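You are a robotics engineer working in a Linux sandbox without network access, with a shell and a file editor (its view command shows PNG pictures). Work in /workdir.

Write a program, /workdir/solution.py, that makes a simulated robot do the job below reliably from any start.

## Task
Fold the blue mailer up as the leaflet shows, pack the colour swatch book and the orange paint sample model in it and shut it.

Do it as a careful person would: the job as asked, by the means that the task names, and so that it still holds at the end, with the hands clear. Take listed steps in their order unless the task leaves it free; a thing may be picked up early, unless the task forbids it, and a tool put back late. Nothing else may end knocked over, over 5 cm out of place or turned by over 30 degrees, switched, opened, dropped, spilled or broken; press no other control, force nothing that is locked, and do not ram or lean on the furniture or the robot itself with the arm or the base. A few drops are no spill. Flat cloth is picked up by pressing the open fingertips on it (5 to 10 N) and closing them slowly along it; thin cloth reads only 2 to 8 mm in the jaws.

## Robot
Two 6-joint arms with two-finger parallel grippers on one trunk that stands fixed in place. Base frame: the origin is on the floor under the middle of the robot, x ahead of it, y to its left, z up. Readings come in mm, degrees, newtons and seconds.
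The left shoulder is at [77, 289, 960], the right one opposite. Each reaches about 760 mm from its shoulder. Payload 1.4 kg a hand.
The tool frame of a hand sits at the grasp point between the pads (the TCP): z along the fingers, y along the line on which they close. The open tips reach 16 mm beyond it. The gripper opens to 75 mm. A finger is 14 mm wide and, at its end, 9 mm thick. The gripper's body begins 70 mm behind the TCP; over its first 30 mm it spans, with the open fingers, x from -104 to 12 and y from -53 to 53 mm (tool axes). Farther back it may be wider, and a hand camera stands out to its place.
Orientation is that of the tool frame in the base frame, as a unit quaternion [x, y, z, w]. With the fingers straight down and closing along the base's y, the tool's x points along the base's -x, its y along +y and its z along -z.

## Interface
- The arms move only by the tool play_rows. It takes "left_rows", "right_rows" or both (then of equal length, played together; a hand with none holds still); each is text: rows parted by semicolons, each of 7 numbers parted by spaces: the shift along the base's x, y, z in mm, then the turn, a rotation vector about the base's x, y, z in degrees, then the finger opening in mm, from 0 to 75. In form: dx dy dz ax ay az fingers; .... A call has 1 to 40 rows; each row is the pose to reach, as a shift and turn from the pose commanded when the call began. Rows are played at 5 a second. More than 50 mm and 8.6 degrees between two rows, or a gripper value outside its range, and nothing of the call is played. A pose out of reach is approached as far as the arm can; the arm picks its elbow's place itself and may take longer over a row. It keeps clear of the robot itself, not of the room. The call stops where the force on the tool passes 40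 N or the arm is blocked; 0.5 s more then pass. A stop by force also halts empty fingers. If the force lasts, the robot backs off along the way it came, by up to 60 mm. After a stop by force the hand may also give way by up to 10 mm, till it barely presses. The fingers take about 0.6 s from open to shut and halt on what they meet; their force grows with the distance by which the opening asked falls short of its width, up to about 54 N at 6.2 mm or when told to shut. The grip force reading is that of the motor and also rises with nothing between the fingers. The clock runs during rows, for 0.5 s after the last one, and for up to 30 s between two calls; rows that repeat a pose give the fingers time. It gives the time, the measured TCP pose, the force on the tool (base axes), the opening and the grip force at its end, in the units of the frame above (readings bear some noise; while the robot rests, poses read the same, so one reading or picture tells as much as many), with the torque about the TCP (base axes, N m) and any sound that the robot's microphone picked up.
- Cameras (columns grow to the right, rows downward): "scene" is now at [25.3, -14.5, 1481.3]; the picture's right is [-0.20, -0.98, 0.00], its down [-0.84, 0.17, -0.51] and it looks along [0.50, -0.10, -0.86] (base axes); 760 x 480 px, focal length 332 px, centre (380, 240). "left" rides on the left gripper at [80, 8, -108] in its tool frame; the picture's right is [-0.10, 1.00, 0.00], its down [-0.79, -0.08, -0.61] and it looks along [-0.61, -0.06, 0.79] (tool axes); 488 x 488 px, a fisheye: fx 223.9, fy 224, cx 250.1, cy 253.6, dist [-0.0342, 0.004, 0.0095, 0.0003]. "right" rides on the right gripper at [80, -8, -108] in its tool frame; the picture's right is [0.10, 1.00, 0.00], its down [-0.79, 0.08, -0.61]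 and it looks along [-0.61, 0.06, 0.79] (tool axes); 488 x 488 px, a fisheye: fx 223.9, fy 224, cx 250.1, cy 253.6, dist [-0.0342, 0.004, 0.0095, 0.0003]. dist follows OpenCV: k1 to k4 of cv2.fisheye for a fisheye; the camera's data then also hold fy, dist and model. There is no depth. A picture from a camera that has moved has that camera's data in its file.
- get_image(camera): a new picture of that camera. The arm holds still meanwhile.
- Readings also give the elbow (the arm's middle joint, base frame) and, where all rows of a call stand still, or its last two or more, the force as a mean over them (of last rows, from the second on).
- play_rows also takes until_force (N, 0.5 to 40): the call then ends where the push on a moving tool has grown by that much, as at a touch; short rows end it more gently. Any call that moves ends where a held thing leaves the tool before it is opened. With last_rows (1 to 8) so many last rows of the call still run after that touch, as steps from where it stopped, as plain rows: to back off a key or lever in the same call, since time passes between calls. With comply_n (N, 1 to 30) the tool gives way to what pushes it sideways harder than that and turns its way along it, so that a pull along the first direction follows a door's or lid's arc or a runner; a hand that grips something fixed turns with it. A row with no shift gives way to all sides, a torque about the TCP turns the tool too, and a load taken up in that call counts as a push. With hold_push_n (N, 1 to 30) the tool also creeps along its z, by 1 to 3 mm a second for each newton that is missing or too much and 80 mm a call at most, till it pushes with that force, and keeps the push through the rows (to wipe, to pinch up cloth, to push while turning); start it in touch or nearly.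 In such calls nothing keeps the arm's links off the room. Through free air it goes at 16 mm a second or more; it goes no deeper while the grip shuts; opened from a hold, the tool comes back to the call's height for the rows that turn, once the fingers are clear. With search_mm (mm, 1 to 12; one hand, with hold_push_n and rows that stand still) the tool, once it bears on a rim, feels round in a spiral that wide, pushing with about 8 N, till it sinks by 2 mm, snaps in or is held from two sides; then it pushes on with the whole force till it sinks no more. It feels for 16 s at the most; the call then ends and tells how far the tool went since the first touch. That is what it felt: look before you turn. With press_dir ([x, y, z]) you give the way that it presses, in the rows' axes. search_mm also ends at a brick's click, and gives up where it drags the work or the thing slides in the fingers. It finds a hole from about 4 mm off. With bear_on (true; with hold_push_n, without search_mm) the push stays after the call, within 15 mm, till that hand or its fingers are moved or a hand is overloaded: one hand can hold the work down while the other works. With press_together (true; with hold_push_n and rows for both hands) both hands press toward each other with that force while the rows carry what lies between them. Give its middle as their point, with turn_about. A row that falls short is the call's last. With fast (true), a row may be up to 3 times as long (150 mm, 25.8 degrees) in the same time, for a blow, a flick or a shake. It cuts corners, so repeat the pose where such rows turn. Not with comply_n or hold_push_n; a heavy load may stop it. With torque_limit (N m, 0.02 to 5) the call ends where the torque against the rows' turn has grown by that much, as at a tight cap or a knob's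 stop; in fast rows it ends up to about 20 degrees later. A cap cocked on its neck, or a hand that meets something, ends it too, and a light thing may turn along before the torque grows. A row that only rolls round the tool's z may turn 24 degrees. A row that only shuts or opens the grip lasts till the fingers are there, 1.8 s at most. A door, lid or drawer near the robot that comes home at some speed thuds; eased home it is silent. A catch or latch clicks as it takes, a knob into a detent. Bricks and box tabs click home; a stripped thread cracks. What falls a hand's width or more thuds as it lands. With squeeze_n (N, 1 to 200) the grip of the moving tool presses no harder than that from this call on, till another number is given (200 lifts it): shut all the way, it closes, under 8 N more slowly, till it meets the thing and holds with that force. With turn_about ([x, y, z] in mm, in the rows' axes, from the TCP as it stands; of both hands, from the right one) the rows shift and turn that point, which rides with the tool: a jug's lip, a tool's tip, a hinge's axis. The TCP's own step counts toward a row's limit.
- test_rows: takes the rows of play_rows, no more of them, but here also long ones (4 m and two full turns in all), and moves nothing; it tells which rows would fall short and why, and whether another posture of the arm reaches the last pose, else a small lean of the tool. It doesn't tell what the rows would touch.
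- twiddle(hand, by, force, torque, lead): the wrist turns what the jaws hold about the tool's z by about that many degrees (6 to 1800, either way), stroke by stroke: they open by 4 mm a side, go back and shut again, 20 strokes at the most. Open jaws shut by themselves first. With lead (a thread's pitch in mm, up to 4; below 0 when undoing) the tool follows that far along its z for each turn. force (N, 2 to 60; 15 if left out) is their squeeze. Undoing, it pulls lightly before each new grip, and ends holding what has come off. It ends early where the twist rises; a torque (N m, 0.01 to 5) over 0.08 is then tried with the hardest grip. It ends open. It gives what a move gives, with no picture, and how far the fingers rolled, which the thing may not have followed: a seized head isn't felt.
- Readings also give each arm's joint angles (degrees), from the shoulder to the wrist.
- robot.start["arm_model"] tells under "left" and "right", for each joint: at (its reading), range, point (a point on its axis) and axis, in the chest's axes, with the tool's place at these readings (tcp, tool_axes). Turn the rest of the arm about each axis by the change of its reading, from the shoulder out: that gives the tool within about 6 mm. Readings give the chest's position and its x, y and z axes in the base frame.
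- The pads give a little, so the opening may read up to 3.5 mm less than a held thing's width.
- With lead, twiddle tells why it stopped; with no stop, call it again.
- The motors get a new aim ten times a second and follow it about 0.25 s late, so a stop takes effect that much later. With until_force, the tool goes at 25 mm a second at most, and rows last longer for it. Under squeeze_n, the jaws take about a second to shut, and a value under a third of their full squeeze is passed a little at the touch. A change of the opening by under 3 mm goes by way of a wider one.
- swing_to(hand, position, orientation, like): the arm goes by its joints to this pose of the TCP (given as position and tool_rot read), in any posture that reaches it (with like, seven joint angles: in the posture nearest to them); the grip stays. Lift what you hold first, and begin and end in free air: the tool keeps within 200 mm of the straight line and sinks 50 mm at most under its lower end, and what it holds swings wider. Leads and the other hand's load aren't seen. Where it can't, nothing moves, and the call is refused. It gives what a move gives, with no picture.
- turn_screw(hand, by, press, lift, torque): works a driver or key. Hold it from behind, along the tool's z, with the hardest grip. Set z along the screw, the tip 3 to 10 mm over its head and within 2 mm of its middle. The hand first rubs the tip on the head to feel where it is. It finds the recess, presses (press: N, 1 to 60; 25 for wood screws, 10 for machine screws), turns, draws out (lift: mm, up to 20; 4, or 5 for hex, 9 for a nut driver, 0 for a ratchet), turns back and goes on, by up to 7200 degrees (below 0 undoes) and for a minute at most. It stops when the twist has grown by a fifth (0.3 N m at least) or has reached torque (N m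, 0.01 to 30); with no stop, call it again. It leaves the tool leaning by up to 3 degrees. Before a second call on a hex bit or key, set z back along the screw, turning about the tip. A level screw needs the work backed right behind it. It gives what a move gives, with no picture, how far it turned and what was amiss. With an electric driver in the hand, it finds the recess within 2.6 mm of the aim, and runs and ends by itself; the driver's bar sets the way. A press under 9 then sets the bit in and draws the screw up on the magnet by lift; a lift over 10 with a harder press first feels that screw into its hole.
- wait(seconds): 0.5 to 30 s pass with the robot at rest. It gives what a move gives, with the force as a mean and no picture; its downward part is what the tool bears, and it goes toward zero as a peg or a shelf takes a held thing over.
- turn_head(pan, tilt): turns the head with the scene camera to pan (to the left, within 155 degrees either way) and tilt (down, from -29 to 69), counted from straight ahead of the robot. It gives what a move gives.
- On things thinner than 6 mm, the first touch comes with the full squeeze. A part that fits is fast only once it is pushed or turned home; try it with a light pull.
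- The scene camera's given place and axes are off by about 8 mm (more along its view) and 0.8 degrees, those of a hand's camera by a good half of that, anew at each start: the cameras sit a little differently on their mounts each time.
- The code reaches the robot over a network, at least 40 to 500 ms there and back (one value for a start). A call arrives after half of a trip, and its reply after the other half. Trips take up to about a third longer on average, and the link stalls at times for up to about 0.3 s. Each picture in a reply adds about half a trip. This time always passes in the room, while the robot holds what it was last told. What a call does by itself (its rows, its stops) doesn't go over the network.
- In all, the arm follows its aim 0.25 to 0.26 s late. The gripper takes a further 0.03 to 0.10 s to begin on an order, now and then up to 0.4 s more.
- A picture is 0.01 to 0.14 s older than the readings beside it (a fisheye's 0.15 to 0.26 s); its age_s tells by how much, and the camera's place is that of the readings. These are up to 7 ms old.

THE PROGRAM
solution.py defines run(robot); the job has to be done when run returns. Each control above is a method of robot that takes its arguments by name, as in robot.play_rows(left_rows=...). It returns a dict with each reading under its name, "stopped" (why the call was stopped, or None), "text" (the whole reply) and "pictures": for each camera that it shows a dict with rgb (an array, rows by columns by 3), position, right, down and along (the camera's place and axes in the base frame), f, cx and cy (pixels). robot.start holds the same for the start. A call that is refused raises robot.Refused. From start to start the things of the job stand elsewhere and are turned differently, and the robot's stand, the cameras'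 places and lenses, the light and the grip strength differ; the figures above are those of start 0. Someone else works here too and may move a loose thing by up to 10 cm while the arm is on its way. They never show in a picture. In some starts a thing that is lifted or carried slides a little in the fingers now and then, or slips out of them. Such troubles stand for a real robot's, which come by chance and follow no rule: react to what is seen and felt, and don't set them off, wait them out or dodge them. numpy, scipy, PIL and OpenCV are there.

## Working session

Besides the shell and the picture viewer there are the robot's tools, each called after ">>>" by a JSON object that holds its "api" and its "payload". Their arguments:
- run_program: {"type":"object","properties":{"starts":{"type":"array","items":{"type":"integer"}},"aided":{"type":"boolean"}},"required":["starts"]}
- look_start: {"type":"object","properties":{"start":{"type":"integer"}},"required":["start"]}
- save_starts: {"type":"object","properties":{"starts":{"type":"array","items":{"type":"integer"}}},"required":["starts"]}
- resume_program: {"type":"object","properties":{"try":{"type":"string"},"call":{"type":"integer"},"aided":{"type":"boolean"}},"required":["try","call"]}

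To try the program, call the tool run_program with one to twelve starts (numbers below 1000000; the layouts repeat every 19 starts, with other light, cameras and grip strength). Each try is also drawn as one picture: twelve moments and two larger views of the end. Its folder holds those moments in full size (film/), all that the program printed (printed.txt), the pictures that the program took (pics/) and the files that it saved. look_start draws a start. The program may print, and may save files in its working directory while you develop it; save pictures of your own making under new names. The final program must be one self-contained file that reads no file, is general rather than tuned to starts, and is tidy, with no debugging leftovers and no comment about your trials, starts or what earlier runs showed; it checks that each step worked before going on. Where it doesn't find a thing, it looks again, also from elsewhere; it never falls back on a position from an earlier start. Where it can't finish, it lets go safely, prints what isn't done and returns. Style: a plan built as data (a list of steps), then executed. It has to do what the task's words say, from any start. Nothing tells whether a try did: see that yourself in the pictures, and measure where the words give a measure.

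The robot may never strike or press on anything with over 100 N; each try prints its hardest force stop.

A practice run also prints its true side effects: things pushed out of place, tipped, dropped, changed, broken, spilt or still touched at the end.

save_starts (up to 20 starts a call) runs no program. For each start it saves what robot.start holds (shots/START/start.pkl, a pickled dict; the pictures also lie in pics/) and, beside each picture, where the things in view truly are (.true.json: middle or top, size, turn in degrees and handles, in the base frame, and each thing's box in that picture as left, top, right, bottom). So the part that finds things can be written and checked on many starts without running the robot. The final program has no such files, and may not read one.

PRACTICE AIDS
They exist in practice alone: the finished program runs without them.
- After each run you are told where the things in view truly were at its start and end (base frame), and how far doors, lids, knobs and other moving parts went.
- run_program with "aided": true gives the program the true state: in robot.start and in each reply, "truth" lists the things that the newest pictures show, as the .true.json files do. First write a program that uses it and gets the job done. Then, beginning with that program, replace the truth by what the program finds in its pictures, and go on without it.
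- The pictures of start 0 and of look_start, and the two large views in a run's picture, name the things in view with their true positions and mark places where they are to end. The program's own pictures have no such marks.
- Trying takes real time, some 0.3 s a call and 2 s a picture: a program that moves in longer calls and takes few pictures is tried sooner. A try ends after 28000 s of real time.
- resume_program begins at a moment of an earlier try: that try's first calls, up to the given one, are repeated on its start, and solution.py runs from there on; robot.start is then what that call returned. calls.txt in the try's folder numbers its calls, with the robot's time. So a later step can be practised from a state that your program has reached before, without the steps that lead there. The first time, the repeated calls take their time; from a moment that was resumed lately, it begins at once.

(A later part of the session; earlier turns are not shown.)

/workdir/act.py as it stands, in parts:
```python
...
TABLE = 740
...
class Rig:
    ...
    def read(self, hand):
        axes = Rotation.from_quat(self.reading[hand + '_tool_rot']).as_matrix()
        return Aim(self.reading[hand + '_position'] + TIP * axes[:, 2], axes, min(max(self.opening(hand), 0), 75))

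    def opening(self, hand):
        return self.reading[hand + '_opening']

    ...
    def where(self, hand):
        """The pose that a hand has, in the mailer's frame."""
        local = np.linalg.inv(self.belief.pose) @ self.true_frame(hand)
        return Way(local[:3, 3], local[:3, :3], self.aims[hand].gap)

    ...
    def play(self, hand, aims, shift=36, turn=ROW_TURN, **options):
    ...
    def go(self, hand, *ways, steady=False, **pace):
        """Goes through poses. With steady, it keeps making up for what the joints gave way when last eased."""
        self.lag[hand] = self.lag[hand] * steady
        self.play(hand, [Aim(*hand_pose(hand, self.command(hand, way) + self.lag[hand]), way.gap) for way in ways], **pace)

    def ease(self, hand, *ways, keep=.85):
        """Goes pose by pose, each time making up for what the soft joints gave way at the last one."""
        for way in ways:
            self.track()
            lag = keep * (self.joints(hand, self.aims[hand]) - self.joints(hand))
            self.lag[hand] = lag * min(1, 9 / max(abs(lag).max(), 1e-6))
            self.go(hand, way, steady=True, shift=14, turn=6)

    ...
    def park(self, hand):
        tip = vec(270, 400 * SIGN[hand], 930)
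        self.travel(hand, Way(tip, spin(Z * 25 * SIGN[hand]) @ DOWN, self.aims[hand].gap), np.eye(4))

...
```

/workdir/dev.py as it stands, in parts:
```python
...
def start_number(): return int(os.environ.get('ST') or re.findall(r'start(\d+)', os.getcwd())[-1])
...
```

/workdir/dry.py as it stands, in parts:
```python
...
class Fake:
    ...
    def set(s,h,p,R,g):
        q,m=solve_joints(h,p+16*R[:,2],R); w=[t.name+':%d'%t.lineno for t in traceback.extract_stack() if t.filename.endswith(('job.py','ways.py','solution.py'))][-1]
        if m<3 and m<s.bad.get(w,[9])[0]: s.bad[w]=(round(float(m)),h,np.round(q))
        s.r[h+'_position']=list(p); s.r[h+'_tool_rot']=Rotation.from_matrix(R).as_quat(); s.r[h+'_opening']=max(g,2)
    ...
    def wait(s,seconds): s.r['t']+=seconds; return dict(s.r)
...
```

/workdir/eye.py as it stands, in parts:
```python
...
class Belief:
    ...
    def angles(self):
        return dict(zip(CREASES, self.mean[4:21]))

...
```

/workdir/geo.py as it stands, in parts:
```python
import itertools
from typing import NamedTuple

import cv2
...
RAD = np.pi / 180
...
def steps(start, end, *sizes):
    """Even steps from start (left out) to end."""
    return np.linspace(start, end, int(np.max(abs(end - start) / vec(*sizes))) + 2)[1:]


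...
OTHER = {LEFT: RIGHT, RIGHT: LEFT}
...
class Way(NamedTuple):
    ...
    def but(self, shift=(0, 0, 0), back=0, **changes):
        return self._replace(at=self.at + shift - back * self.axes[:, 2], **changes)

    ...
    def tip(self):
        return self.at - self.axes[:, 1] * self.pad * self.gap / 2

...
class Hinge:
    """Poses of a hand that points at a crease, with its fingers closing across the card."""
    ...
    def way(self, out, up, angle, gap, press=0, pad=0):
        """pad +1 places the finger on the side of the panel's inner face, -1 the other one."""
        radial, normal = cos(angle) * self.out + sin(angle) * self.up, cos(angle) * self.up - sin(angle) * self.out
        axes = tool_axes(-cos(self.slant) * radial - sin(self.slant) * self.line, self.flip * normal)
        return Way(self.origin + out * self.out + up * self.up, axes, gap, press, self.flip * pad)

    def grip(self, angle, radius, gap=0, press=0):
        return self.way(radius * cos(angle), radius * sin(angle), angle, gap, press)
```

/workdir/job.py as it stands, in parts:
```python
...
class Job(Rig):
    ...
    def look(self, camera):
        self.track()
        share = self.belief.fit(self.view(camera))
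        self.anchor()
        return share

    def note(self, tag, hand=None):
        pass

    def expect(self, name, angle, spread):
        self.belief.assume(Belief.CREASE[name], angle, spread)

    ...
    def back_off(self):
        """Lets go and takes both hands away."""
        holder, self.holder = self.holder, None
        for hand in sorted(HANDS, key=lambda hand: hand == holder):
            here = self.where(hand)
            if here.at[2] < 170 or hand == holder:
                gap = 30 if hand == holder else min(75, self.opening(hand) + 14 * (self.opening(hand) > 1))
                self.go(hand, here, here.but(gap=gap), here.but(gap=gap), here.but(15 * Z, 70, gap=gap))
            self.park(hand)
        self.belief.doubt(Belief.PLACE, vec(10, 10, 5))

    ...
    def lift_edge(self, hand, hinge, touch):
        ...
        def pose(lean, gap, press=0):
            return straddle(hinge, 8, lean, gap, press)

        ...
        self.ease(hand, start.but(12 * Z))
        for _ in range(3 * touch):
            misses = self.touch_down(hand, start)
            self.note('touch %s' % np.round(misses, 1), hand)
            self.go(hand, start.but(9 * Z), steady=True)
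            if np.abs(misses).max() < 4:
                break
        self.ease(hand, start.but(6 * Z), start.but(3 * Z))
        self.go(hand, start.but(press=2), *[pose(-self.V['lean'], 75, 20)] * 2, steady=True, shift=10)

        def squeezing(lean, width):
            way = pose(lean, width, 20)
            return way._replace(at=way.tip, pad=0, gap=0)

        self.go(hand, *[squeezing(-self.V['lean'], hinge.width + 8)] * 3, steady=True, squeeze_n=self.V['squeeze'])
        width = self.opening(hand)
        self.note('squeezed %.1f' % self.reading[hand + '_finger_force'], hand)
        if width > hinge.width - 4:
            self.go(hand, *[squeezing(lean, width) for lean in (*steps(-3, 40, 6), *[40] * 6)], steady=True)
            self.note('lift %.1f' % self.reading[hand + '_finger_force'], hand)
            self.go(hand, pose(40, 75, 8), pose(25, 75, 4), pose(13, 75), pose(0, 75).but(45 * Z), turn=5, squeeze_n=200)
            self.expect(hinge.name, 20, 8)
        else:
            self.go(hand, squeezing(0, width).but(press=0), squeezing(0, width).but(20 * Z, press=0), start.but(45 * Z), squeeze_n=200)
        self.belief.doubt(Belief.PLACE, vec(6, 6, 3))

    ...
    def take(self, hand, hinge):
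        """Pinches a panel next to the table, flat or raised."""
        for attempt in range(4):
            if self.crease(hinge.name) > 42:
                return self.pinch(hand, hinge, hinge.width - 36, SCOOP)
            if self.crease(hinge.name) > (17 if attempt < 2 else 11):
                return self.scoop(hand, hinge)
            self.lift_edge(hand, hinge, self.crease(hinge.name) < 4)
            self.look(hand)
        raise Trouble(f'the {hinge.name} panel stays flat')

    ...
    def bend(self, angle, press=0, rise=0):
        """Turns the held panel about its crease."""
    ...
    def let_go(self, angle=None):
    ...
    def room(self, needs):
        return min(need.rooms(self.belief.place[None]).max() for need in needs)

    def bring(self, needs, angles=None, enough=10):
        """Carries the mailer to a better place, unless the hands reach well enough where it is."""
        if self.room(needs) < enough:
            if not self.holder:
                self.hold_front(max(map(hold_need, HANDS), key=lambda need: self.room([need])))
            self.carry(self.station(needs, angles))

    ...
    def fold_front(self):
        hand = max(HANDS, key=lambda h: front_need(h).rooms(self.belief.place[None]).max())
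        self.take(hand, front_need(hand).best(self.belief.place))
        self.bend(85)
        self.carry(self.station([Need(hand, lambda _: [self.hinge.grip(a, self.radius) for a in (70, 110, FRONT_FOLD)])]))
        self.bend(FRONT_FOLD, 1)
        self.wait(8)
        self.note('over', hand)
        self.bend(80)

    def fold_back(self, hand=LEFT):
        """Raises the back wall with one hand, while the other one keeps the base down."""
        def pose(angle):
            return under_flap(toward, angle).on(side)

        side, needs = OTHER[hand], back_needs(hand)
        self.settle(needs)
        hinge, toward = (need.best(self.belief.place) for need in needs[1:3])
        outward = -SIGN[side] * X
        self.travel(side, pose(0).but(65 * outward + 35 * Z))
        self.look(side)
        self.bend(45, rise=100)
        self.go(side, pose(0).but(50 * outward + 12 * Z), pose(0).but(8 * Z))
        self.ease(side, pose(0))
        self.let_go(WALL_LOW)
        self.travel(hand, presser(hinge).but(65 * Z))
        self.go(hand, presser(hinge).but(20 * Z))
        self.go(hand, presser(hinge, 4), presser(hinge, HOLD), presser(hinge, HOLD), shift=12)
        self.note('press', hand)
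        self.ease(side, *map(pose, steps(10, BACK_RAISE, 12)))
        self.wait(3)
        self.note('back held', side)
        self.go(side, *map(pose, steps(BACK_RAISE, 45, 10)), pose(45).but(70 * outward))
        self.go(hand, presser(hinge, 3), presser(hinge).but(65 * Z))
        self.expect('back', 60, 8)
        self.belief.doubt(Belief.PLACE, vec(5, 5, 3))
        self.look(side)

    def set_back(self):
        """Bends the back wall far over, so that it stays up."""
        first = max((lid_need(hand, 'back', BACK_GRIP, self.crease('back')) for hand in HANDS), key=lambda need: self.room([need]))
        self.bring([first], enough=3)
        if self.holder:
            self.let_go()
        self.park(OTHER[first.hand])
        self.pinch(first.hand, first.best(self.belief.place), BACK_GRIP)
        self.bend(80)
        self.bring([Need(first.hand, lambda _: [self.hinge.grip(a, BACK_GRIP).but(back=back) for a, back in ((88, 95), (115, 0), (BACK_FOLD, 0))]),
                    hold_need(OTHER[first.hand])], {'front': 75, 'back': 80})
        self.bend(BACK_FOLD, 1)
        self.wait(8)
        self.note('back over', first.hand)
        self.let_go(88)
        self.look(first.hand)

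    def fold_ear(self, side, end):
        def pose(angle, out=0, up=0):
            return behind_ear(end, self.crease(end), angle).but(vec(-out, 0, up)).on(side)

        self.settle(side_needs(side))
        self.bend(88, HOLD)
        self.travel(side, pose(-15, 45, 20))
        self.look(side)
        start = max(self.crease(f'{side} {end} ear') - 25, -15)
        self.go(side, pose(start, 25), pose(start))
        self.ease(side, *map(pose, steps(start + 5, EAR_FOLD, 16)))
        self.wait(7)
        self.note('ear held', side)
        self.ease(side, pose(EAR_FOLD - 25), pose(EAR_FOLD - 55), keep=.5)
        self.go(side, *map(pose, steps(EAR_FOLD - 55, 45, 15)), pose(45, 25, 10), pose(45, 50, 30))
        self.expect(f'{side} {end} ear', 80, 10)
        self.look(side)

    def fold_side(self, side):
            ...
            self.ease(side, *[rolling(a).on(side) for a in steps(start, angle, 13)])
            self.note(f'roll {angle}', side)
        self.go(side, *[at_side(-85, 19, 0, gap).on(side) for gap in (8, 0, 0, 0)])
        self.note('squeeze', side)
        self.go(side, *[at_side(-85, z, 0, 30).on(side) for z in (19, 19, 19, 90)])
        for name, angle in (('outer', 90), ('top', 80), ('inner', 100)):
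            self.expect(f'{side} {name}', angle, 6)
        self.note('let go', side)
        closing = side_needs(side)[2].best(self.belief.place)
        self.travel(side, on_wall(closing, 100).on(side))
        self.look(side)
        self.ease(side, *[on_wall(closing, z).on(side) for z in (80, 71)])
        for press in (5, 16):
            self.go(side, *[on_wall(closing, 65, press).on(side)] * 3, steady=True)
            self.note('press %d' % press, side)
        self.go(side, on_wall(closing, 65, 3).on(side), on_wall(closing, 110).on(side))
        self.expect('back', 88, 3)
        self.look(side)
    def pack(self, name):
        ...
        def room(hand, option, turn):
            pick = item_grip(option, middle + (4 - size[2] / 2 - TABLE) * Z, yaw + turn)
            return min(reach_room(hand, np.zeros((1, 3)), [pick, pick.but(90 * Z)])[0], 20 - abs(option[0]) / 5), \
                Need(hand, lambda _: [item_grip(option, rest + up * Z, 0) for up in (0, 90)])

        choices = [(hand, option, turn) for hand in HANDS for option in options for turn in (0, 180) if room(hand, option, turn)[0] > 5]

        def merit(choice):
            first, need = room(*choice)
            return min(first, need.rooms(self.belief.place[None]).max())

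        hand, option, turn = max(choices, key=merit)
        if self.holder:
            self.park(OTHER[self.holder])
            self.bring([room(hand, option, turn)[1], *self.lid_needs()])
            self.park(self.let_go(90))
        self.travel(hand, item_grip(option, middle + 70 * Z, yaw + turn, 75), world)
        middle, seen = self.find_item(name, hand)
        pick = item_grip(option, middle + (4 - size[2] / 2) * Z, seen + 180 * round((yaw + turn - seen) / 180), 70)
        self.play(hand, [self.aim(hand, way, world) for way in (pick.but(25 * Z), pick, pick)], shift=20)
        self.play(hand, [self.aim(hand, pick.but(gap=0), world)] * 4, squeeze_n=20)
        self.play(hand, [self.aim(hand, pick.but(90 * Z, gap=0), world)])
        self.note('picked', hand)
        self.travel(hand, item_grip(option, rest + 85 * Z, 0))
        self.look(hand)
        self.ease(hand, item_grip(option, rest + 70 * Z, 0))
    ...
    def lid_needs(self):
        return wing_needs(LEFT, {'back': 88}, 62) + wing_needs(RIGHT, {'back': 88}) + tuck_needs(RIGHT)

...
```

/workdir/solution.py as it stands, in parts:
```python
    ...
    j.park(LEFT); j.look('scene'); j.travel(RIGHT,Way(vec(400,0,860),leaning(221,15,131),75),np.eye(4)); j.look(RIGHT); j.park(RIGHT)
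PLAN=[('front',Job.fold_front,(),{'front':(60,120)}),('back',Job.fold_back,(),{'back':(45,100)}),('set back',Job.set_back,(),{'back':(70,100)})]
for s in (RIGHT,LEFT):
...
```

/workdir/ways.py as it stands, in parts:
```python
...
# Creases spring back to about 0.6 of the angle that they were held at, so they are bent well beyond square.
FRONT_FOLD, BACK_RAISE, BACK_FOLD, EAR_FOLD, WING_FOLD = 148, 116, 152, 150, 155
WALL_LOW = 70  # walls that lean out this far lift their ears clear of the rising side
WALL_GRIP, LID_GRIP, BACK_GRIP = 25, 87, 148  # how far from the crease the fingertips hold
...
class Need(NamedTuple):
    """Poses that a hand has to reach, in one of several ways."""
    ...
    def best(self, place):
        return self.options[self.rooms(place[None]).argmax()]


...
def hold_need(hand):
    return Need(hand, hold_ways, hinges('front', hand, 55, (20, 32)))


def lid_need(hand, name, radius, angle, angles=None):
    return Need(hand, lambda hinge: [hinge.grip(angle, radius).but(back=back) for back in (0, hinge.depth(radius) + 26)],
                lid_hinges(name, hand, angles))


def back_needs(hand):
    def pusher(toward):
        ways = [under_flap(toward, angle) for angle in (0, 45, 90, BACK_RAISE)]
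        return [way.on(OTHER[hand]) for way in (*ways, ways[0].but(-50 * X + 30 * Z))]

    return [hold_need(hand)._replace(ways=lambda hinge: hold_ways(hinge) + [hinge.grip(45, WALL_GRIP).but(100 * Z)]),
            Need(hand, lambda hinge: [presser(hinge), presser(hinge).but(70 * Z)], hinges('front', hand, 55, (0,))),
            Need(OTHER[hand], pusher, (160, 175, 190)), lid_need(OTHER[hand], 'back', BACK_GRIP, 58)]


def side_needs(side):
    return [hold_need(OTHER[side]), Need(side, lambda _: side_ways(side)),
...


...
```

```bash
cd /workdir && python3 - <<'E'
import re
s=open('geo.py').read()
s=s.replace("import itertools\n","import itertools\nfrom contextlib import suppress\n")
open('geo.py','w').write(s)
s=open('ways.py').read()
s=s.replace("FRONT_FOLD, BACK_RAISE, BACK_FOLD, EAR_FOLD, WING_FOLD = 148, 116, 152, 150, 155","FRONT_FOLD, BACK_RAISE, BACK_FOLD, EAR_FOLD, WING_FOLD = 150, 104, 166, 150, 155")
s=s.replace("lid_need(OTHER[hand], 'back', BACK_GRIP, 58)","lid_need(OTHER[hand], 'back', BACK_GRIP, 50)")
s=s.replace("""def back_needs(hand):""","""def by_lid(hinge, back, lid, press=0):
    \"\"\"The pinch on the lid, with the back wall and the lid at these angles.\"\"\"
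    along = hinge.origin @ hinge.line
    return Hinge('lid', along, hinge.slant, hinge.flip, {'back': back}).grip(lid, LID_GRIP, 0, press)


def back_needs(hand):""")
open('ways.py','w').write(s)
s=open('job.py').read()
s=s.replace("""        for hand in sorted(HANDS, key=lambda hand: hand == holder):
            here = self.where(hand)
            if here.at[2] < 170 or hand == holder:
                gap = 30 if hand == holder else min(75, self.opening(hand) + 14 * (self.opening(hand) > 1))
                self.go(hand, here, here.but(gap=gap), here.but(gap=gap), here.but(15 * Z, 70, gap=gap))
            self.park(hand)
""","""        hands = sorted(HANDS, key=lambda hand: hand == holder)
        for hand in hands:
            here = self.read(hand)
            if here.tip[2] < TABLE + 170 or hand == holder:
                here = here._replace(gap=30 if hand == holder else min(75, here.gap + 14 * (here.gap > 1)))
                with suppress(Trouble):
                    self.play(hand, [here] * 3, squeeze_n=200)
                with suppress(Trouble):
                    self.play(hand, [here._replace(tip=here.tip + 15 * Z - 70 * here.axes[:, 2])])
        for hand in hands * 2:
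            with suppress(Trouble):
                self.park(hand)
""")
s=s.replace("-self.V['lean']","-4.5").replace("self.V['squeeze']","12")
s=s.replace("""            self.go(hand, *[squeezing(lean, width) for lean in (*steps(-3, 40, 6), *[40] * 6)], steady=True)
            self.note('lift %.1f' % self.reading[hand + '_finger_force'], hand)
            self.go(hand, pose(40, 75, 8), pose(25, 75, 4), pose(13, 75), pose(0, 75).but(45 * Z), turn=5, squeeze_n=200)
""","""            with suppress(Trouble):
                self.go(hand, *[squeezing(lean, width) for lean in (*steps(-3, 40, 6), *[40] * 6)], steady=True)
            self.note('lift %.1f' % self.reading[hand + '_finger_force'], hand)
            lean = np.arcsin(self.where(hand).axes[:, 2] @ hinge.out) / RAD
            self.go(hand, pose(lean, 75, 8), pose(.6 * lean, 75, 4), pose(.3 * lean, 75), pose(0, 75).but(45 * Z), turn=5, squeeze_n=200)
""")
s=s.replace("(17 if attempt < 2 else 11)","(23, 23, 17, 11)[attempt]")
s=s.replace("self.bend(FRONT_FOLD, 1)","self.bend(FRONT_FOLD, 6)")
s=s.replace("""        self.ease(side, *map(pose, steps(10, BACK_RAISE, 12)))
        self.wait(3)
        self.note('back held', side)
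        self.go(side, *map(pose, steps(BACK_RAISE, 45, 10)), pose(45).but(70 * outward))
""","""        with suppress(Trouble):
            for angle in steps(10, BACK_RAISE, 12):
                self.ease(side, pose(angle))
        self.wait(5)
        self.note('back held', side)
        self.go(side, *map(pose, steps(angle - 8, 35, 10)), pose(35).but(70 * outward))
""")
s=s.replace("self.expect('back', 60, 8)","self.expect('back', 50, 8)")
a=s.index("        self.bring([Need(first.hand, lambda _: [self.hinge.grip(a, BACK_GRIP)"); b=s.index("    def fold_ear")
s=s[:a]+"""        most, lid, press = self.V['back']
        course = [(back, np.interp(back, [115, most], [0, lid])) for back in steps(80, most, 6)]
        ways = [by_lid(self.hinge, *angles) for angles in course]
        self.bring([Need(first.hand, lambda _: [ways[0].but(back=95), *ways]), hold_need(OTHER[first.hand])], {'front': 75, 'back': 80})
        self.go(first.hand, *[way.but(press=np.interp(back, [90, 140], [2, press])) for way, (back, _) in zip(ways, course)], *[ways[-1].but(press=press)] * 2)
        self.wait(9)
        self.note('back over', first.hand)
        self.go(first.hand, *ways[:1:-1])
        self.angle = course[2][0]
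        self.let_go(92)
        self.look(first.hand)

"""+s[b:]
s=s.replace("""        closing = side_needs(side)[2].best(self.belief.place)
""","""        self.park(self.let_go(88))
        closing = side_needs(side)[2].best(self.belief.place)
""")
open('job.py','w').write(s)
s=open('solution.py').read()
s=re.sub(r"    j.V=.*\n","    j.V={0:dict(back=(166,-35,6)),1:dict(back=(160,-20,6)),2:dict(back=(170,-40,8)),3:dict(back=(168,-30,9))}[{61:0,19:1,25:2,37:3}.get(start_number(),0)]\n",s)
s=s.replace("{'back':(45,100)}","{'back':(38,100)}").replace("{'back':(70,100)}","{'back':(70,115)}")
open('solution.py','w').write(s)
E
time V=1 python3 dry.py 61 19 25 37
```

```text
  station [440. 180. -20.] 17 from [452. 178. -66.]
  station [ 410.   75. -130.] 17 from [440. 180. -20.]
  station [ 455.   75. -130.] 20 from [ 409.9   75.  -130. ]
  station [ 455.   75. -100.] 20 from [ 454.9   75.  -130. ]
  station [440.  75. -90.] 17 from [ 454.8   75.  -100.1]
  station [440.   0. -90.] 14 from [440.1  75.  -90.1]
61 dry 333 calls 768 s
  station [473.  72. -33.] 27 from [473.  72. -33.]
  station [ 365.   75. -120.] 20 from [473.  72. -33.]
  station [ 485.   75. -120.] 19 from [ 364.9   75.  -119.9]
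  station [ 485.   60. -110.] 21 from [ 485.1   75.  -120. ]
  station [485.  60. -80.] 23 from [ 485.    60.  -109.9]
  station [440.   0. -90.] 14 from [484.8  60.1 -79.8]
19 dry 338 calls 792 s
  station [485. 120. -30.] 28 from [481. 114. -77.]
  station [ 455.  105. -130.] 1 from [485. 120. -30.]
  station [ 455.  105. -100.] 20 from [ 454.9  105.1 -130. ]
  station [455. 105. -80.] 20 from [ 454.8  105.  -100.1]
  station [440.   0. -90.] 14 from [454.8 105.  -79.7]
   lift_edge:95 -1 left [ 14.  70.  51.  89.  59. -66.]
   lift_edge:98 3 left [ 15.  67.  56.  85.  59. -65.]
   carry:182 1 left [  14.   33.  105.   40.   72. -117.]
   bend:169 1 left [  14.   33.  105.   39.   72. -117.]
   let_go:192 -1 left [  12.   28.  102.   49.   72. -119.]
   pinch:127 -2 left [  12.   22.  110.   46.   72. -120.]
   pack:368 1 right [ 34.  56.  63.  48.  63. 117.]
   pack:370 1 right [ 34.  57.  63.  47.  63. 117.]
25 dry 333 calls 769 s
  station [455. 135. -20.] 23 from [461. 132. -63.]
  station [ 440.  105. -130.] 10 from [455.  135.1 -20. ]
  station [ 485.  105. -120.] 17 from [ 440.   105.  -129.9]
  station [ 455.  105. -100.] 20 from [ 485.  105. -120.]
  station [455. 105. -80.] 20 from [455.1 105.1 -99.8]
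FAILED Trouble("a pose is out of the right arm's reach") ['main:77', 'whole:15', 'pack:373', 'go:121', 'command:18', 'command:94']
   lift_edge:95 3 left [ 17.  67.  59.  85.  63. -53.]
   pack:368 -3 right [ 41.  67.  28.  68.  65. -54.]
   pack:373 -2 right [ 41.  67.  29.  68.  65. -54.]
   pack:374 -2 right [ 41.  67.  29.  68.  65. -54.]
   pack:370 0 right [ 41.  66.  31.  66.  65. -54.]
37 dry 232 calls 508 s
real	0m50.478s
user	0m48.704s
sys	0m1.507s
```

```bash
cd /workdir && python3 - <<'E'
s=open('job.py').read()
s=s.replace("""            self.park(OTHER[self.holder])
            self.bring([room(hand, option, turn)[1], *self.lid_needs()])
            self.park(self.let_go(90))
""","""            self.park(OTHER[self.holder])
        self.bring([room(hand, option, turn)[1]], enough=6)
        if self.holder:
            self.park(self.let_go(90))
""")
open('job.py','w').write(s)
s=open('solution.py').read()
s=s.replace("{61:0,19:1,25:2,37:3}","{61:0,19:1,24:2,29:3}")
open('solution.py','w').write(s)
E
time V=1 python3 dry.py 24 29 | grep -v station
```

```text
   lift_edge:95 -2 left [ 3. 65. 64. 90. 98. 80.]
   lift_edge:98 -2 left [ 3. 65. 65. 90. 99. 80.]
24 dry 338 calls 785 s
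   lift_edge:95 -3 left [ 21.  67.  60.  91. 123.  86.]
   lift_edge:98 3 left [ 21.  63.  67.  85. 123.  86.]
29 dry 338 calls 785 s
real	0m29.190s
user	0m28.463s
sys	0m0.861s
```

>>> {"api": "run_program", "payload": {"starts": [61,19,24,29], "aided": true}}

```text
start 61: the program ran to its end; ended at 314 s after 176 calls; force stops 0; side effects: none; picture: runs/029_start61/film.png
truly, at the start (base frame, mm): blue mailer middle [452.0, 178.0, 741.0], turned -66.0 degrees; colour swatch book middle [567.0, -295.0, 752.0], turned -179.0 degrees; blue mailer inside top [456.0, 180.0, 743.0], turned -66.0 degrees; orange paint sample model middle [562.0, -219.0, 753.0], turned -174.0 degrees; blue mailer left inner wall middle [376.0, 348.0, 741.0], turned to -0.0 degrees (shut 90.0, open 0.0); blue mailer left wall top middle [390.0, 318.0, 741.0], turned to -0.0 degrees (shut 90.0, open 0.0); blue mailer left outer wall middle [404.0, 287.0, 741.0], turned to -0.0 degrees (shut 90.0, open 0.0); blue mailer left back ear middle [482.0, 309.0, 741.0], turned to 0.0 degrees (shut 90.0, open 0.0); blue mailer left front ear middle [335.0, 243.0, 741.0], turned to -0.0 degrees (shut 90.0, open 0.0); blue mailer left lid wing middle [560.0, 335.0, 741.0], turned to 0.0 degrees (shut 90.0, open 0.0); white sample tray middle [565.0, -259.0, 745.0], turned -177.0 degrees; blue mailer back wall middle [527.0, 211.0, 741.0], turned to -0.0 degrees (shut 90.0, open 0.0); blue mailer front wall middle [377.0, 145.0, 741.0], turned to 0.0 degrees (shut 90.0, open 0.0); blue mailer lid middle [600.0, 244.0, 741.0], turned to -0.0 degrees (shut 90.0, open 0.0)
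truly, at the end (base frame, mm): blue mailer middle [487.0, 72.0, 741.0], turned -102.0 degrees; colour swatch book middle [567.0, -295.0, 752.0], turned -179.0 degrees; blue mailer inside top [491.0, 71.0, 743.0], turned -102.0 degrees; orange paint sample model middle [563.0, -219.0, 753.0], turned -174.0 degrees; blue mailer right inner wall middle [467.0, -26.0, 806.0], turned to 69.7 degrees (shut 90.0, open 0.0); blue mailer right wall top middle [462.0, -53.0, 792.0], turned to 38.1 degrees (shut 90.0, open 0.0); blue mailer right front ear middle [436.0, -8.0, 774.0], turned to 80.2 degrees (shut 90.0, open 0.0); blue mailer right lid wing middle [544.0, -41.0, 849.0], turned to 0.1 degrees (shut 90.0, open 0.0); blue mailer right outer wall middle [466.0, -34.0, 765.0], turned to 50.3 degrees (shut 90.0, open 0.0); blue mailer right back ear middle [507.0, -20.0, 776.0], turned to 86.6 degrees (shut 90.0, open 0.0); blue mailer lid middle [564.0, 56.0, 849.0], turned to 3.6 degrees (shut 90.0, open 0.0); blue mailer front wall middle [432.0, 83.0, 771.0], turned to 80.3 degrees (shut 90.0, open 0.0); blue mailer back wall middle [546.0, 60.0, 771.0], turned to 74.5 degrees (shut 90.0, open 0.0); blue mailer tuck flap middle [580.0, 53.0, 924.0], turned to -0.3 degrees (shut 90.0, open 0.0); blue mailer left lid wing middle [583.0, 153.0, 849.0], turned to 1.0 degrees (shut 90.0, open 0.0); blue mailer left front ear middle [451.0, 189.0, 770.0], turned to -8.2 degrees (shut 90.0, open 0.0)
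truly, parts that move: blue mailer left inner wall turns from 90 (shut) to 0 (open) degrees: -0 at the start, -0 to -0 on the way, -0 at the end; blue mailer left wall top turns from 90 (shut) to 0 (open) degrees: -0 at the start, -0.1 to 0.4 on the way, 0.4 at the end; blue mailer left outer wall turns from 90 (shut) to 0 (open) degrees: -0 at the start, -0 to 1.8 on the way, 0.4 at the end; blue mailer left back ear turns from 90 (shut) to 0 (open) degrees: 0 at the start, -1.2 to 1.5 on the way, -1.1 at the end; blue mailer left front ear turns from 90 (shut) to 0 (open) degrees: -0 at the start, -26.2 to 0.1 on the way, -8.2 at the end; blue mailer left lid wing turns from 90 (shut) to 0 (open) degrees: 0 at the start, 0 to 1.2 on the way, 1 at the end; blue mailer back wall turns from 90 (shut) to 0 (open) degrees: -0 at the start, -0.1 to 139.1 on the way, 74.5 at the end; blue mailer front wall turns from 90 (shut) to 0 (open) degrees: 0 at the start, 0 to 147.6 on the way, 80.3 at the end

start 19: the program ran to its end; ended at 326 s after 176 calls; force stops 0; side effects: none; picture: runs/029_start19/film.png
truly, at the start (base frame, mm): blue mailer middle [473.0, 72.0, 741.0], turned -33.0 degrees; colour swatch book middle [445.0, -289.0, 752.0], turned 86.0 degrees; blue mailer inside top [475.0, 75.0, 743.0], turned -33.0 degrees; orange paint sample model middle [521.0, -292.0, 753.0], turned 91.0 degrees; blue mailer left front ear middle [339.0, 63.0, 741.0], turned to -0.0 degrees (shut 90.0, open 0.0); blue mailer left outer wall middle [373.0, 137.0, 741.0], turned to -0.0 degrees (shut 90.0, open 0.0); blue mailer left wall top middle [345.0, 155.0, 741.0], turned to -0.0 degrees (shut 90.0, open 0.0); blue mailer left inner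 wall middle [317.0, 173.0, 741.0], turned to -0.0 degrees (shut 90.0, open 0.0); blue mailer front wall middle [428.0, 4.0, 741.0], turned to 0.0 degrees (shut 90.0, open 0.0); blue mailer left back ear middle [427.0, 198.0, 741.0], turned to 0.0 degrees (shut 90.0, open 0.0); blue mailer back wall middle [518.0, 141.0, 741.0], turned to -0.0 degrees (shut 90.0, open 0.0); blue mailer left lid wing middle [478.0, 262.0, 741.0], turned to 0.0 degrees (shut 90.0, open 0.0); blue mailer right front ear middle [519.0, -54.0, 741.0], turned to -0.0 degrees (shut 90.0, open 0.0); blue mailer right outer wall middle [573.0, 7.0, 741.0], turned to -0.0 degrees (shut 90.0, open 0.0); blue mailer lid middle [561.0, 208.0, 741.0], turned to -0.0 degrees (shut 90.0, open 0.0); blue mailer right back ear middle [607.0, 81.0, 741.0], turned to 0.0 degrees (shut 90.0, open 0.0)
truly, at the end (base frame, mm): blue mailer middle [504.0, 51.0, 741.0], turned -109.0 degrees; colour swatch book middle [445.0, -289.0, 752.0], turned 86.0 degrees; blue mailer inside top [507.0, 50.0, 743.0], turned -109.0 degrees; orange paint sample model middle [521.0, -292.0, 753.0], turned 91.0 degrees; blue mailer right inner wall middle [471.0, -43.0, 807.0], turned to 69.6 degrees (shut 90.0, open 0.0); blue mailer right wall top middle [463.0, -69.0, 792.0], turned to 37.1 degrees (shut 90.0, open 0.0); blue mailer right front ear middle [444.0, -21.0, 773.0], turned to 82.1 degrees (shut 90.0, open 0.0); blue mailer right outer wall middle [469.0, -51.0, 765.0], turned to 51.0 degrees (shut 90.0, open 0.0); blue mailer right back ear middle [511.0, -42.0, 775.0], turned to 87.1 degrees (shut 90.0, open 0.0); blue mailer right lid wing middle [547.0, -69.0, 849.0], turned to 0.3 degrees (shut 90.0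, open 0.0); blue mailer front wall middle [451.0, 69.0, 771.0], turned to 83.1 degrees (shut 90.0, open 0.0); blue mailer lid middle [579.0, 25.0, 849.0], turned to 0.6 degrees (shut 90.0, open 0.0); blue mailer back wall middle [560.0, 32.0, 771.0], turned to 74.7 degrees (shut 90.0, open 0.0); blue mailer tuck flap middle [598.0, 19.0, 923.0], turned to -0.1 degrees (shut 90.0, open 0.0); blue mailer left lid wing middle [611.0, 119.0, 849.0], turned to 0.6 degrees (shut 90.0, open 0.0); blue mailer left front ear middle [485.0, 171.0, 770.0], turned to -3.3 degrees (shut 90.0, open 0.0)
truly, parts that move: blue mailer left front ear turns from 90 (shut) to 0 (open) degrees: -0 at the start, -17.6 to -0 on the way, -3.3 at the end; blue mailer left outer wall turns from 90 (shut) to 0 (open) degrees: -0 at the start, -0 to 2.1 on the way, 0.5 at the end; blue mailer left wall top turns from 90 (shut) to 0 (open) degrees: -0 at the start, -0 to -0 on the way, 0 at the end; blue mailer left inner wall turns from 90 (shut) to 0 (open) degrees: -0 at the start, -0 to -0 on the way, 0 at the end; blue mailer front wall turns from 90 (shut) to 0 (open) degrees: 0 at the start, 0 to 144.4 on the way, 83.1 at the end; blue mailer left back ear turns from 90 (shut) to 0 (open) degrees: 0 at the start, -1.2 to 0.9 on the way, -1.1 at the end; blue mailer back wall turns from 90 (shut) to 0 (open) degrees: -0 at the start, -0.1 to 139.9 on the way, 74.7 at the end; blue mailer left lid wing turns from 90 (shut) to 0 (open) degrees: 0 at the start, 0 to 0.7 on the way, 0.6 at the end

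start 24: the program ran to its end; ended at 304 s after 188 calls; force stops 1, the hardest at 41 N; side effects: none; picture: runs/029_start24/film.png
truly, at the start (base frame, mm): blue mailer middle [428.0, 197.0, 741.0], turned -106.0 degrees; colour swatch book middle [508.0, -290.0, 752.0], turned -148.0 degrees; blue mailer inside top [432.0, 196.0, 743.0], turned -106.0 degrees; orange paint sample model middle [466.0, -227.0, 753.0], turned -143.0 degrees; blue mailer right front ear middle [321.0, 116.0, 741.0], turned to -0.0 degrees (shut 90.0, open 0.0); blue mailer right outer wall middle [395.0, 82.0, 741.0], turned to -0.0 degrees (shut 90.0, open 0.0); blue mailer right wall top middle [386.0, 50.0, 741.0], turned to -0.0 degrees (shut 90.0, open 0.0); blue mailer front wall middle [350.0, 219.0, 741.0], turned to 0.0 degrees (shut 90.0, open 0.0); blue mailer right inner wall middle [377.0, 18.0, 741.0], turned to -0.0 degrees (shut 90.0, open 0.0); blue mailer right back ear middle [476.0, 71.0, 741.0], turned to 0.0 degrees (shut 90.0, open 0.0); blue mailer back wall middle [507.0, 174.0, 741.0], turned to -0.0 degrees (shut 90.0, open 0.0); blue mailer left front ear middle [380.0, 322.0, 741.0], turned to -0.0 degrees (shut 90.0, open 0.0); blue mailer left outer wall middle [461.0, 311.0, 741.0], turned to -0.0 degrees (shut 90.0, open 0.0); blue mailer right lid wing middle [557.0, 56.0, 741.0], turned to 0.0 degrees (shut 90.0, open 0.0); blue mailer left wall top middle [470.0, 344.0, 741.0], turned to -0.0 degrees (shut 90.0, open 0.0); blue mailer left back ear middle [535.0, 278.0, 741.0], turned to 0.0 degrees (shut 90.0, open 0.0)
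truly, at the end (base frame, mm): blue mailer middle [461.0, 122.0, 741.0], turned -85.0 degrees; blue mailer inside top [465.0, 122.0, 743.0], turned -85.0 degrees; blue mailer right inner wall middle [470.0, 23.0, 806.0], turned to 69.8 degrees (shut 90.0, open 0.0); blue mailer right wall top middle [472.0, -5.0, 792.0], turned to 38.3 degrees (shut 90.0, open 0.0); blue mailer right front ear middle [436.0, 31.0, 773.0], turned to 83.0 degrees (shut 90.0, open 0.0); blue mailer right outer wall middle [471.0, 14.0, 765.0], turned to 50.9 degrees (shut 90.0, open 0.0); blue mailer right lid wing middle [548.0, 30.0, 849.0], turned to 0.0 degrees (shut 90.0, open 0.0); blue mailer right back ear middle [506.0, 39.0, 775.0], turned to 86.8 degrees (shut 90.0, open 0.0); blue mailer front wall middle [406.0, 117.0, 771.0], turned to 82.5 degrees (shut 90.0, open 0.0); blue mailer lid middle [540.0, 129.0, 849.0], turned to 0.2 degrees (shut 90.0, open 0.0); blue mailer back wall middle [520.0, 127.0, 771.0], turned to 75.7 degrees (shut 90.0, open 0.0); blue mailer tuck flap middle [558.0, 130.0, 923.0], turned to -0.2 degrees (shut 90.0, open 0.0); blue mailer left lid wing middle [531.0, 227.0, 849.0], turned to 0.4 degrees (shut 90.0, open 0.0); blue mailer left front ear middle [395.0, 224.0, 770.0], turned to -5.6 degrees (shut 90.0, open 0.0); blue mailer left back ear middle [511.0, 234.0, 770.0], turned to -1.1 degrees (shut 90.0, open 0.0); blue mailer left outer wall middle [451.0, 240.0, 742.0], turned to 0.4 degrees (shut 90.0, open 0.0)
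truly, parts that move: blue mailer right front ear turns from 90 (shut) to 0 (open) degrees: -0 at the start, -21 to 140.9 on the way, 83 at the end; blue mailer right outer wall turns from 90 (shut) to 0 (open) degrees: -0 at the start, -0 to 90.5 on the way, 50.9 at the end; blue mailer right wall top turns from 90 (shut) to 0 (open) degrees: -0 at the start, -0.1 to 72.7 on the way, 38.3 at the end; blue mailer front wall turns from 90 (shut) to 0 (open) degrees: 0 at the start, 0 to 145.8 on the way, 82.5 at the end; blue mailer right inner wall turns from 90 (shut) to 0 (open) degrees: -0 at the start, -0.1 to 123.8 on the way, 69.8 at the end; blue mailer right back ear turns from 90 (shut) to 0 (open) degrees: 0 at the start, -10 to 147 on the way, 86.8 at the end; blue mailer back wall turns from 90 (shut) to 0 (open) degrees: -0 at the start, -0.2 to 141 on the way, 75.7 at the end; blue mailer left front ear turns from 90 (shut) to 0 (open) degrees: -0 at the start, -21 to -0 on the way, -5.6 at the end

start 29: the program ran to its end; ended at 329 s after 193 calls; force stops 0; side effects: none; picture: runs/029_start29/film.png
truly, at the start (base frame, mm): blue mailer middle [439.0, 159.0, 741.0], turned -115.0 degrees; colour swatch book middle [530.0, -186.0, 752.0], turned -82.0 degrees; blue mailer inside top [443.0, 157.0, 743.0], turned -115.0 degrees; orange paint sample model middle [455.0, -199.0, 753.0], turned -77.0 degrees; blue mailer front wall middle [365.0, 193.0, 741.0], turned to 0.0 degrees (shut 90.0, open 0.0); blue mailer right front ear middle [321.0, 95.0, 741.0], turned to -0.0 degrees (shut 90.0, open 0.0); blue mailer right outer wall middle [389.0, 51.0, 741.0], turned to -0.0 degrees (shut 90.0, open 0.0); blue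 mailer left front ear middle [411.0, 290.0, 741.0], turned to -0.0 degrees (shut 90.0, open 0.0); blue mailer right wall top middle [375.0, 20.0, 741.0], turned to -0.0 degrees (shut 90.0, open 0.0); blue mailer back wall middle [514.0, 124.0, 741.0], turned to -0.0 degrees (shut 90.0, open 0.0); blue mailer left outer wall middle [489.0, 267.0, 741.0], turned to -0.0 degrees (shut 90.0, open 0.0); blue mailer right inner wall middle [361.0, -10.0, 741.0], turned to -0.0 degrees (shut 90.0, open 0.0); blue mailer right back ear middle [467.0, 27.0, 741.0], turned to 0.0 degrees (shut 90.0, open 0.0); blue mailer left wall top middle [503.0, 297.0, 741.0], turned to -0.0 degrees (shut 90.0, open 0.0); blue mailer left back ear middle [557.0, 222.0, 741.0], turned to 0.0 degrees (shut 90.0, open 0.0); blue mailer left inner wall middle [517.0, 327.0, 741.0], turned to -0.0 degrees (shut 90.0, open 0.0)
truly, at the end (base frame, mm): blue mailer middle [460.0, 120.0, 741.0], turned -88.0 degrees; colour swatch book middle [530.0, -186.0, 752.0], turned -82.0 degrees; blue mailer inside top [464.0, 121.0, 743.0], turned -88.0 degrees; orange paint sample model middle [455.0, -199.0, 753.0], turned -77.0 degrees; blue mailer right inner wall middle [463.0, 22.0, 806.0], turned to 69.6 degrees (shut 90.0, open 0.0); blue mailer right wall top middle [464.0, -6.0, 793.0], turned to 38.8 degrees (shut 90.0, open 0.0); blue mailer right front ear middle [429.0, 33.0, 773.0], turned to 86.7 degrees (shut 90.0, open 0.0); blue mailer right outer wall middle [463.0, 13.0, 766.0], turned to 51.4 degrees (shut 90.0, open 0.0); blue mailer right back ear middle [503.0, 36.0, 777.0], turned to 89.2 degrees (shut 90.0, open 0.0); blue mailer right lid wing middle [554.0, 24.0, 845.0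], turned to -0.1 degrees (shut 90.0, open 0.0); blue mailer front wall middle [404.0, 119.0, 771.0], turned to 82.2 degrees (shut 90.0, open 0.0); blue mailer lid middle [551.0, 123.0, 845.0], turned to 0.1 degrees (shut 90.0, open 0.0); blue mailer back wall middle [522.0, 122.0, 770.0], turned to 69.1 degrees (shut 90.0, open 0.0); blue mailer tuck flap middle [578.0, 124.0, 917.0], turned to -0.1 degrees (shut 90.0, open 0.0); blue mailer left lid wing middle [548.0, 222.0, 845.0], turned to 0.5 degrees (shut 90.0, open 0.0); blue mailer left front ear middle [399.0, 226.0, 770.0], turned to -6.6 degrees (shut 90.0, open 0.0)
truly, parts that move: blue mailer front wall turns from 90 (shut) to 0 (open) degrees: 0 at the start, 0 to 146.8 on the way, 82.2 at the end; blue mailer right front ear turns from 90 (shut) to 0 (open) degrees: -0 at the start, -24 to 146.7 on the way, 86.7 at the end; blue mailer right outer wall turns from 90 (shut) to 0 (open) degrees: -0 at the start, -0 to 90.5 on the way, 51.4 at the end; blue mailer left front ear turns from 90 (shut) to 0 (open) degrees: -0 at the start, -24 to 0.1 on the way, -6.6 at the end; blue mailer right wall top turns from 90 (shut) to 0 (open) degrees: -0 at the start, -0 to 71.8 on the way, 38.8 at the end; blue mailer back wall turns from 90 (shut) to 0 (open) degrees: -0 at the start, -0.1 to 143.9 on the way, 69.1 at the end; blue mailer left outer wall turns from 90 (shut) to 0 (open) degrees: -0 at the start, -0 to 2.7 on the way, 0.4 at the end; blue mailer right inner wall turns from 90 (shut) to 0 (open) degrees: -0 at the start, -0.1 to 123.6 on the way, 69.6 at the end
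```

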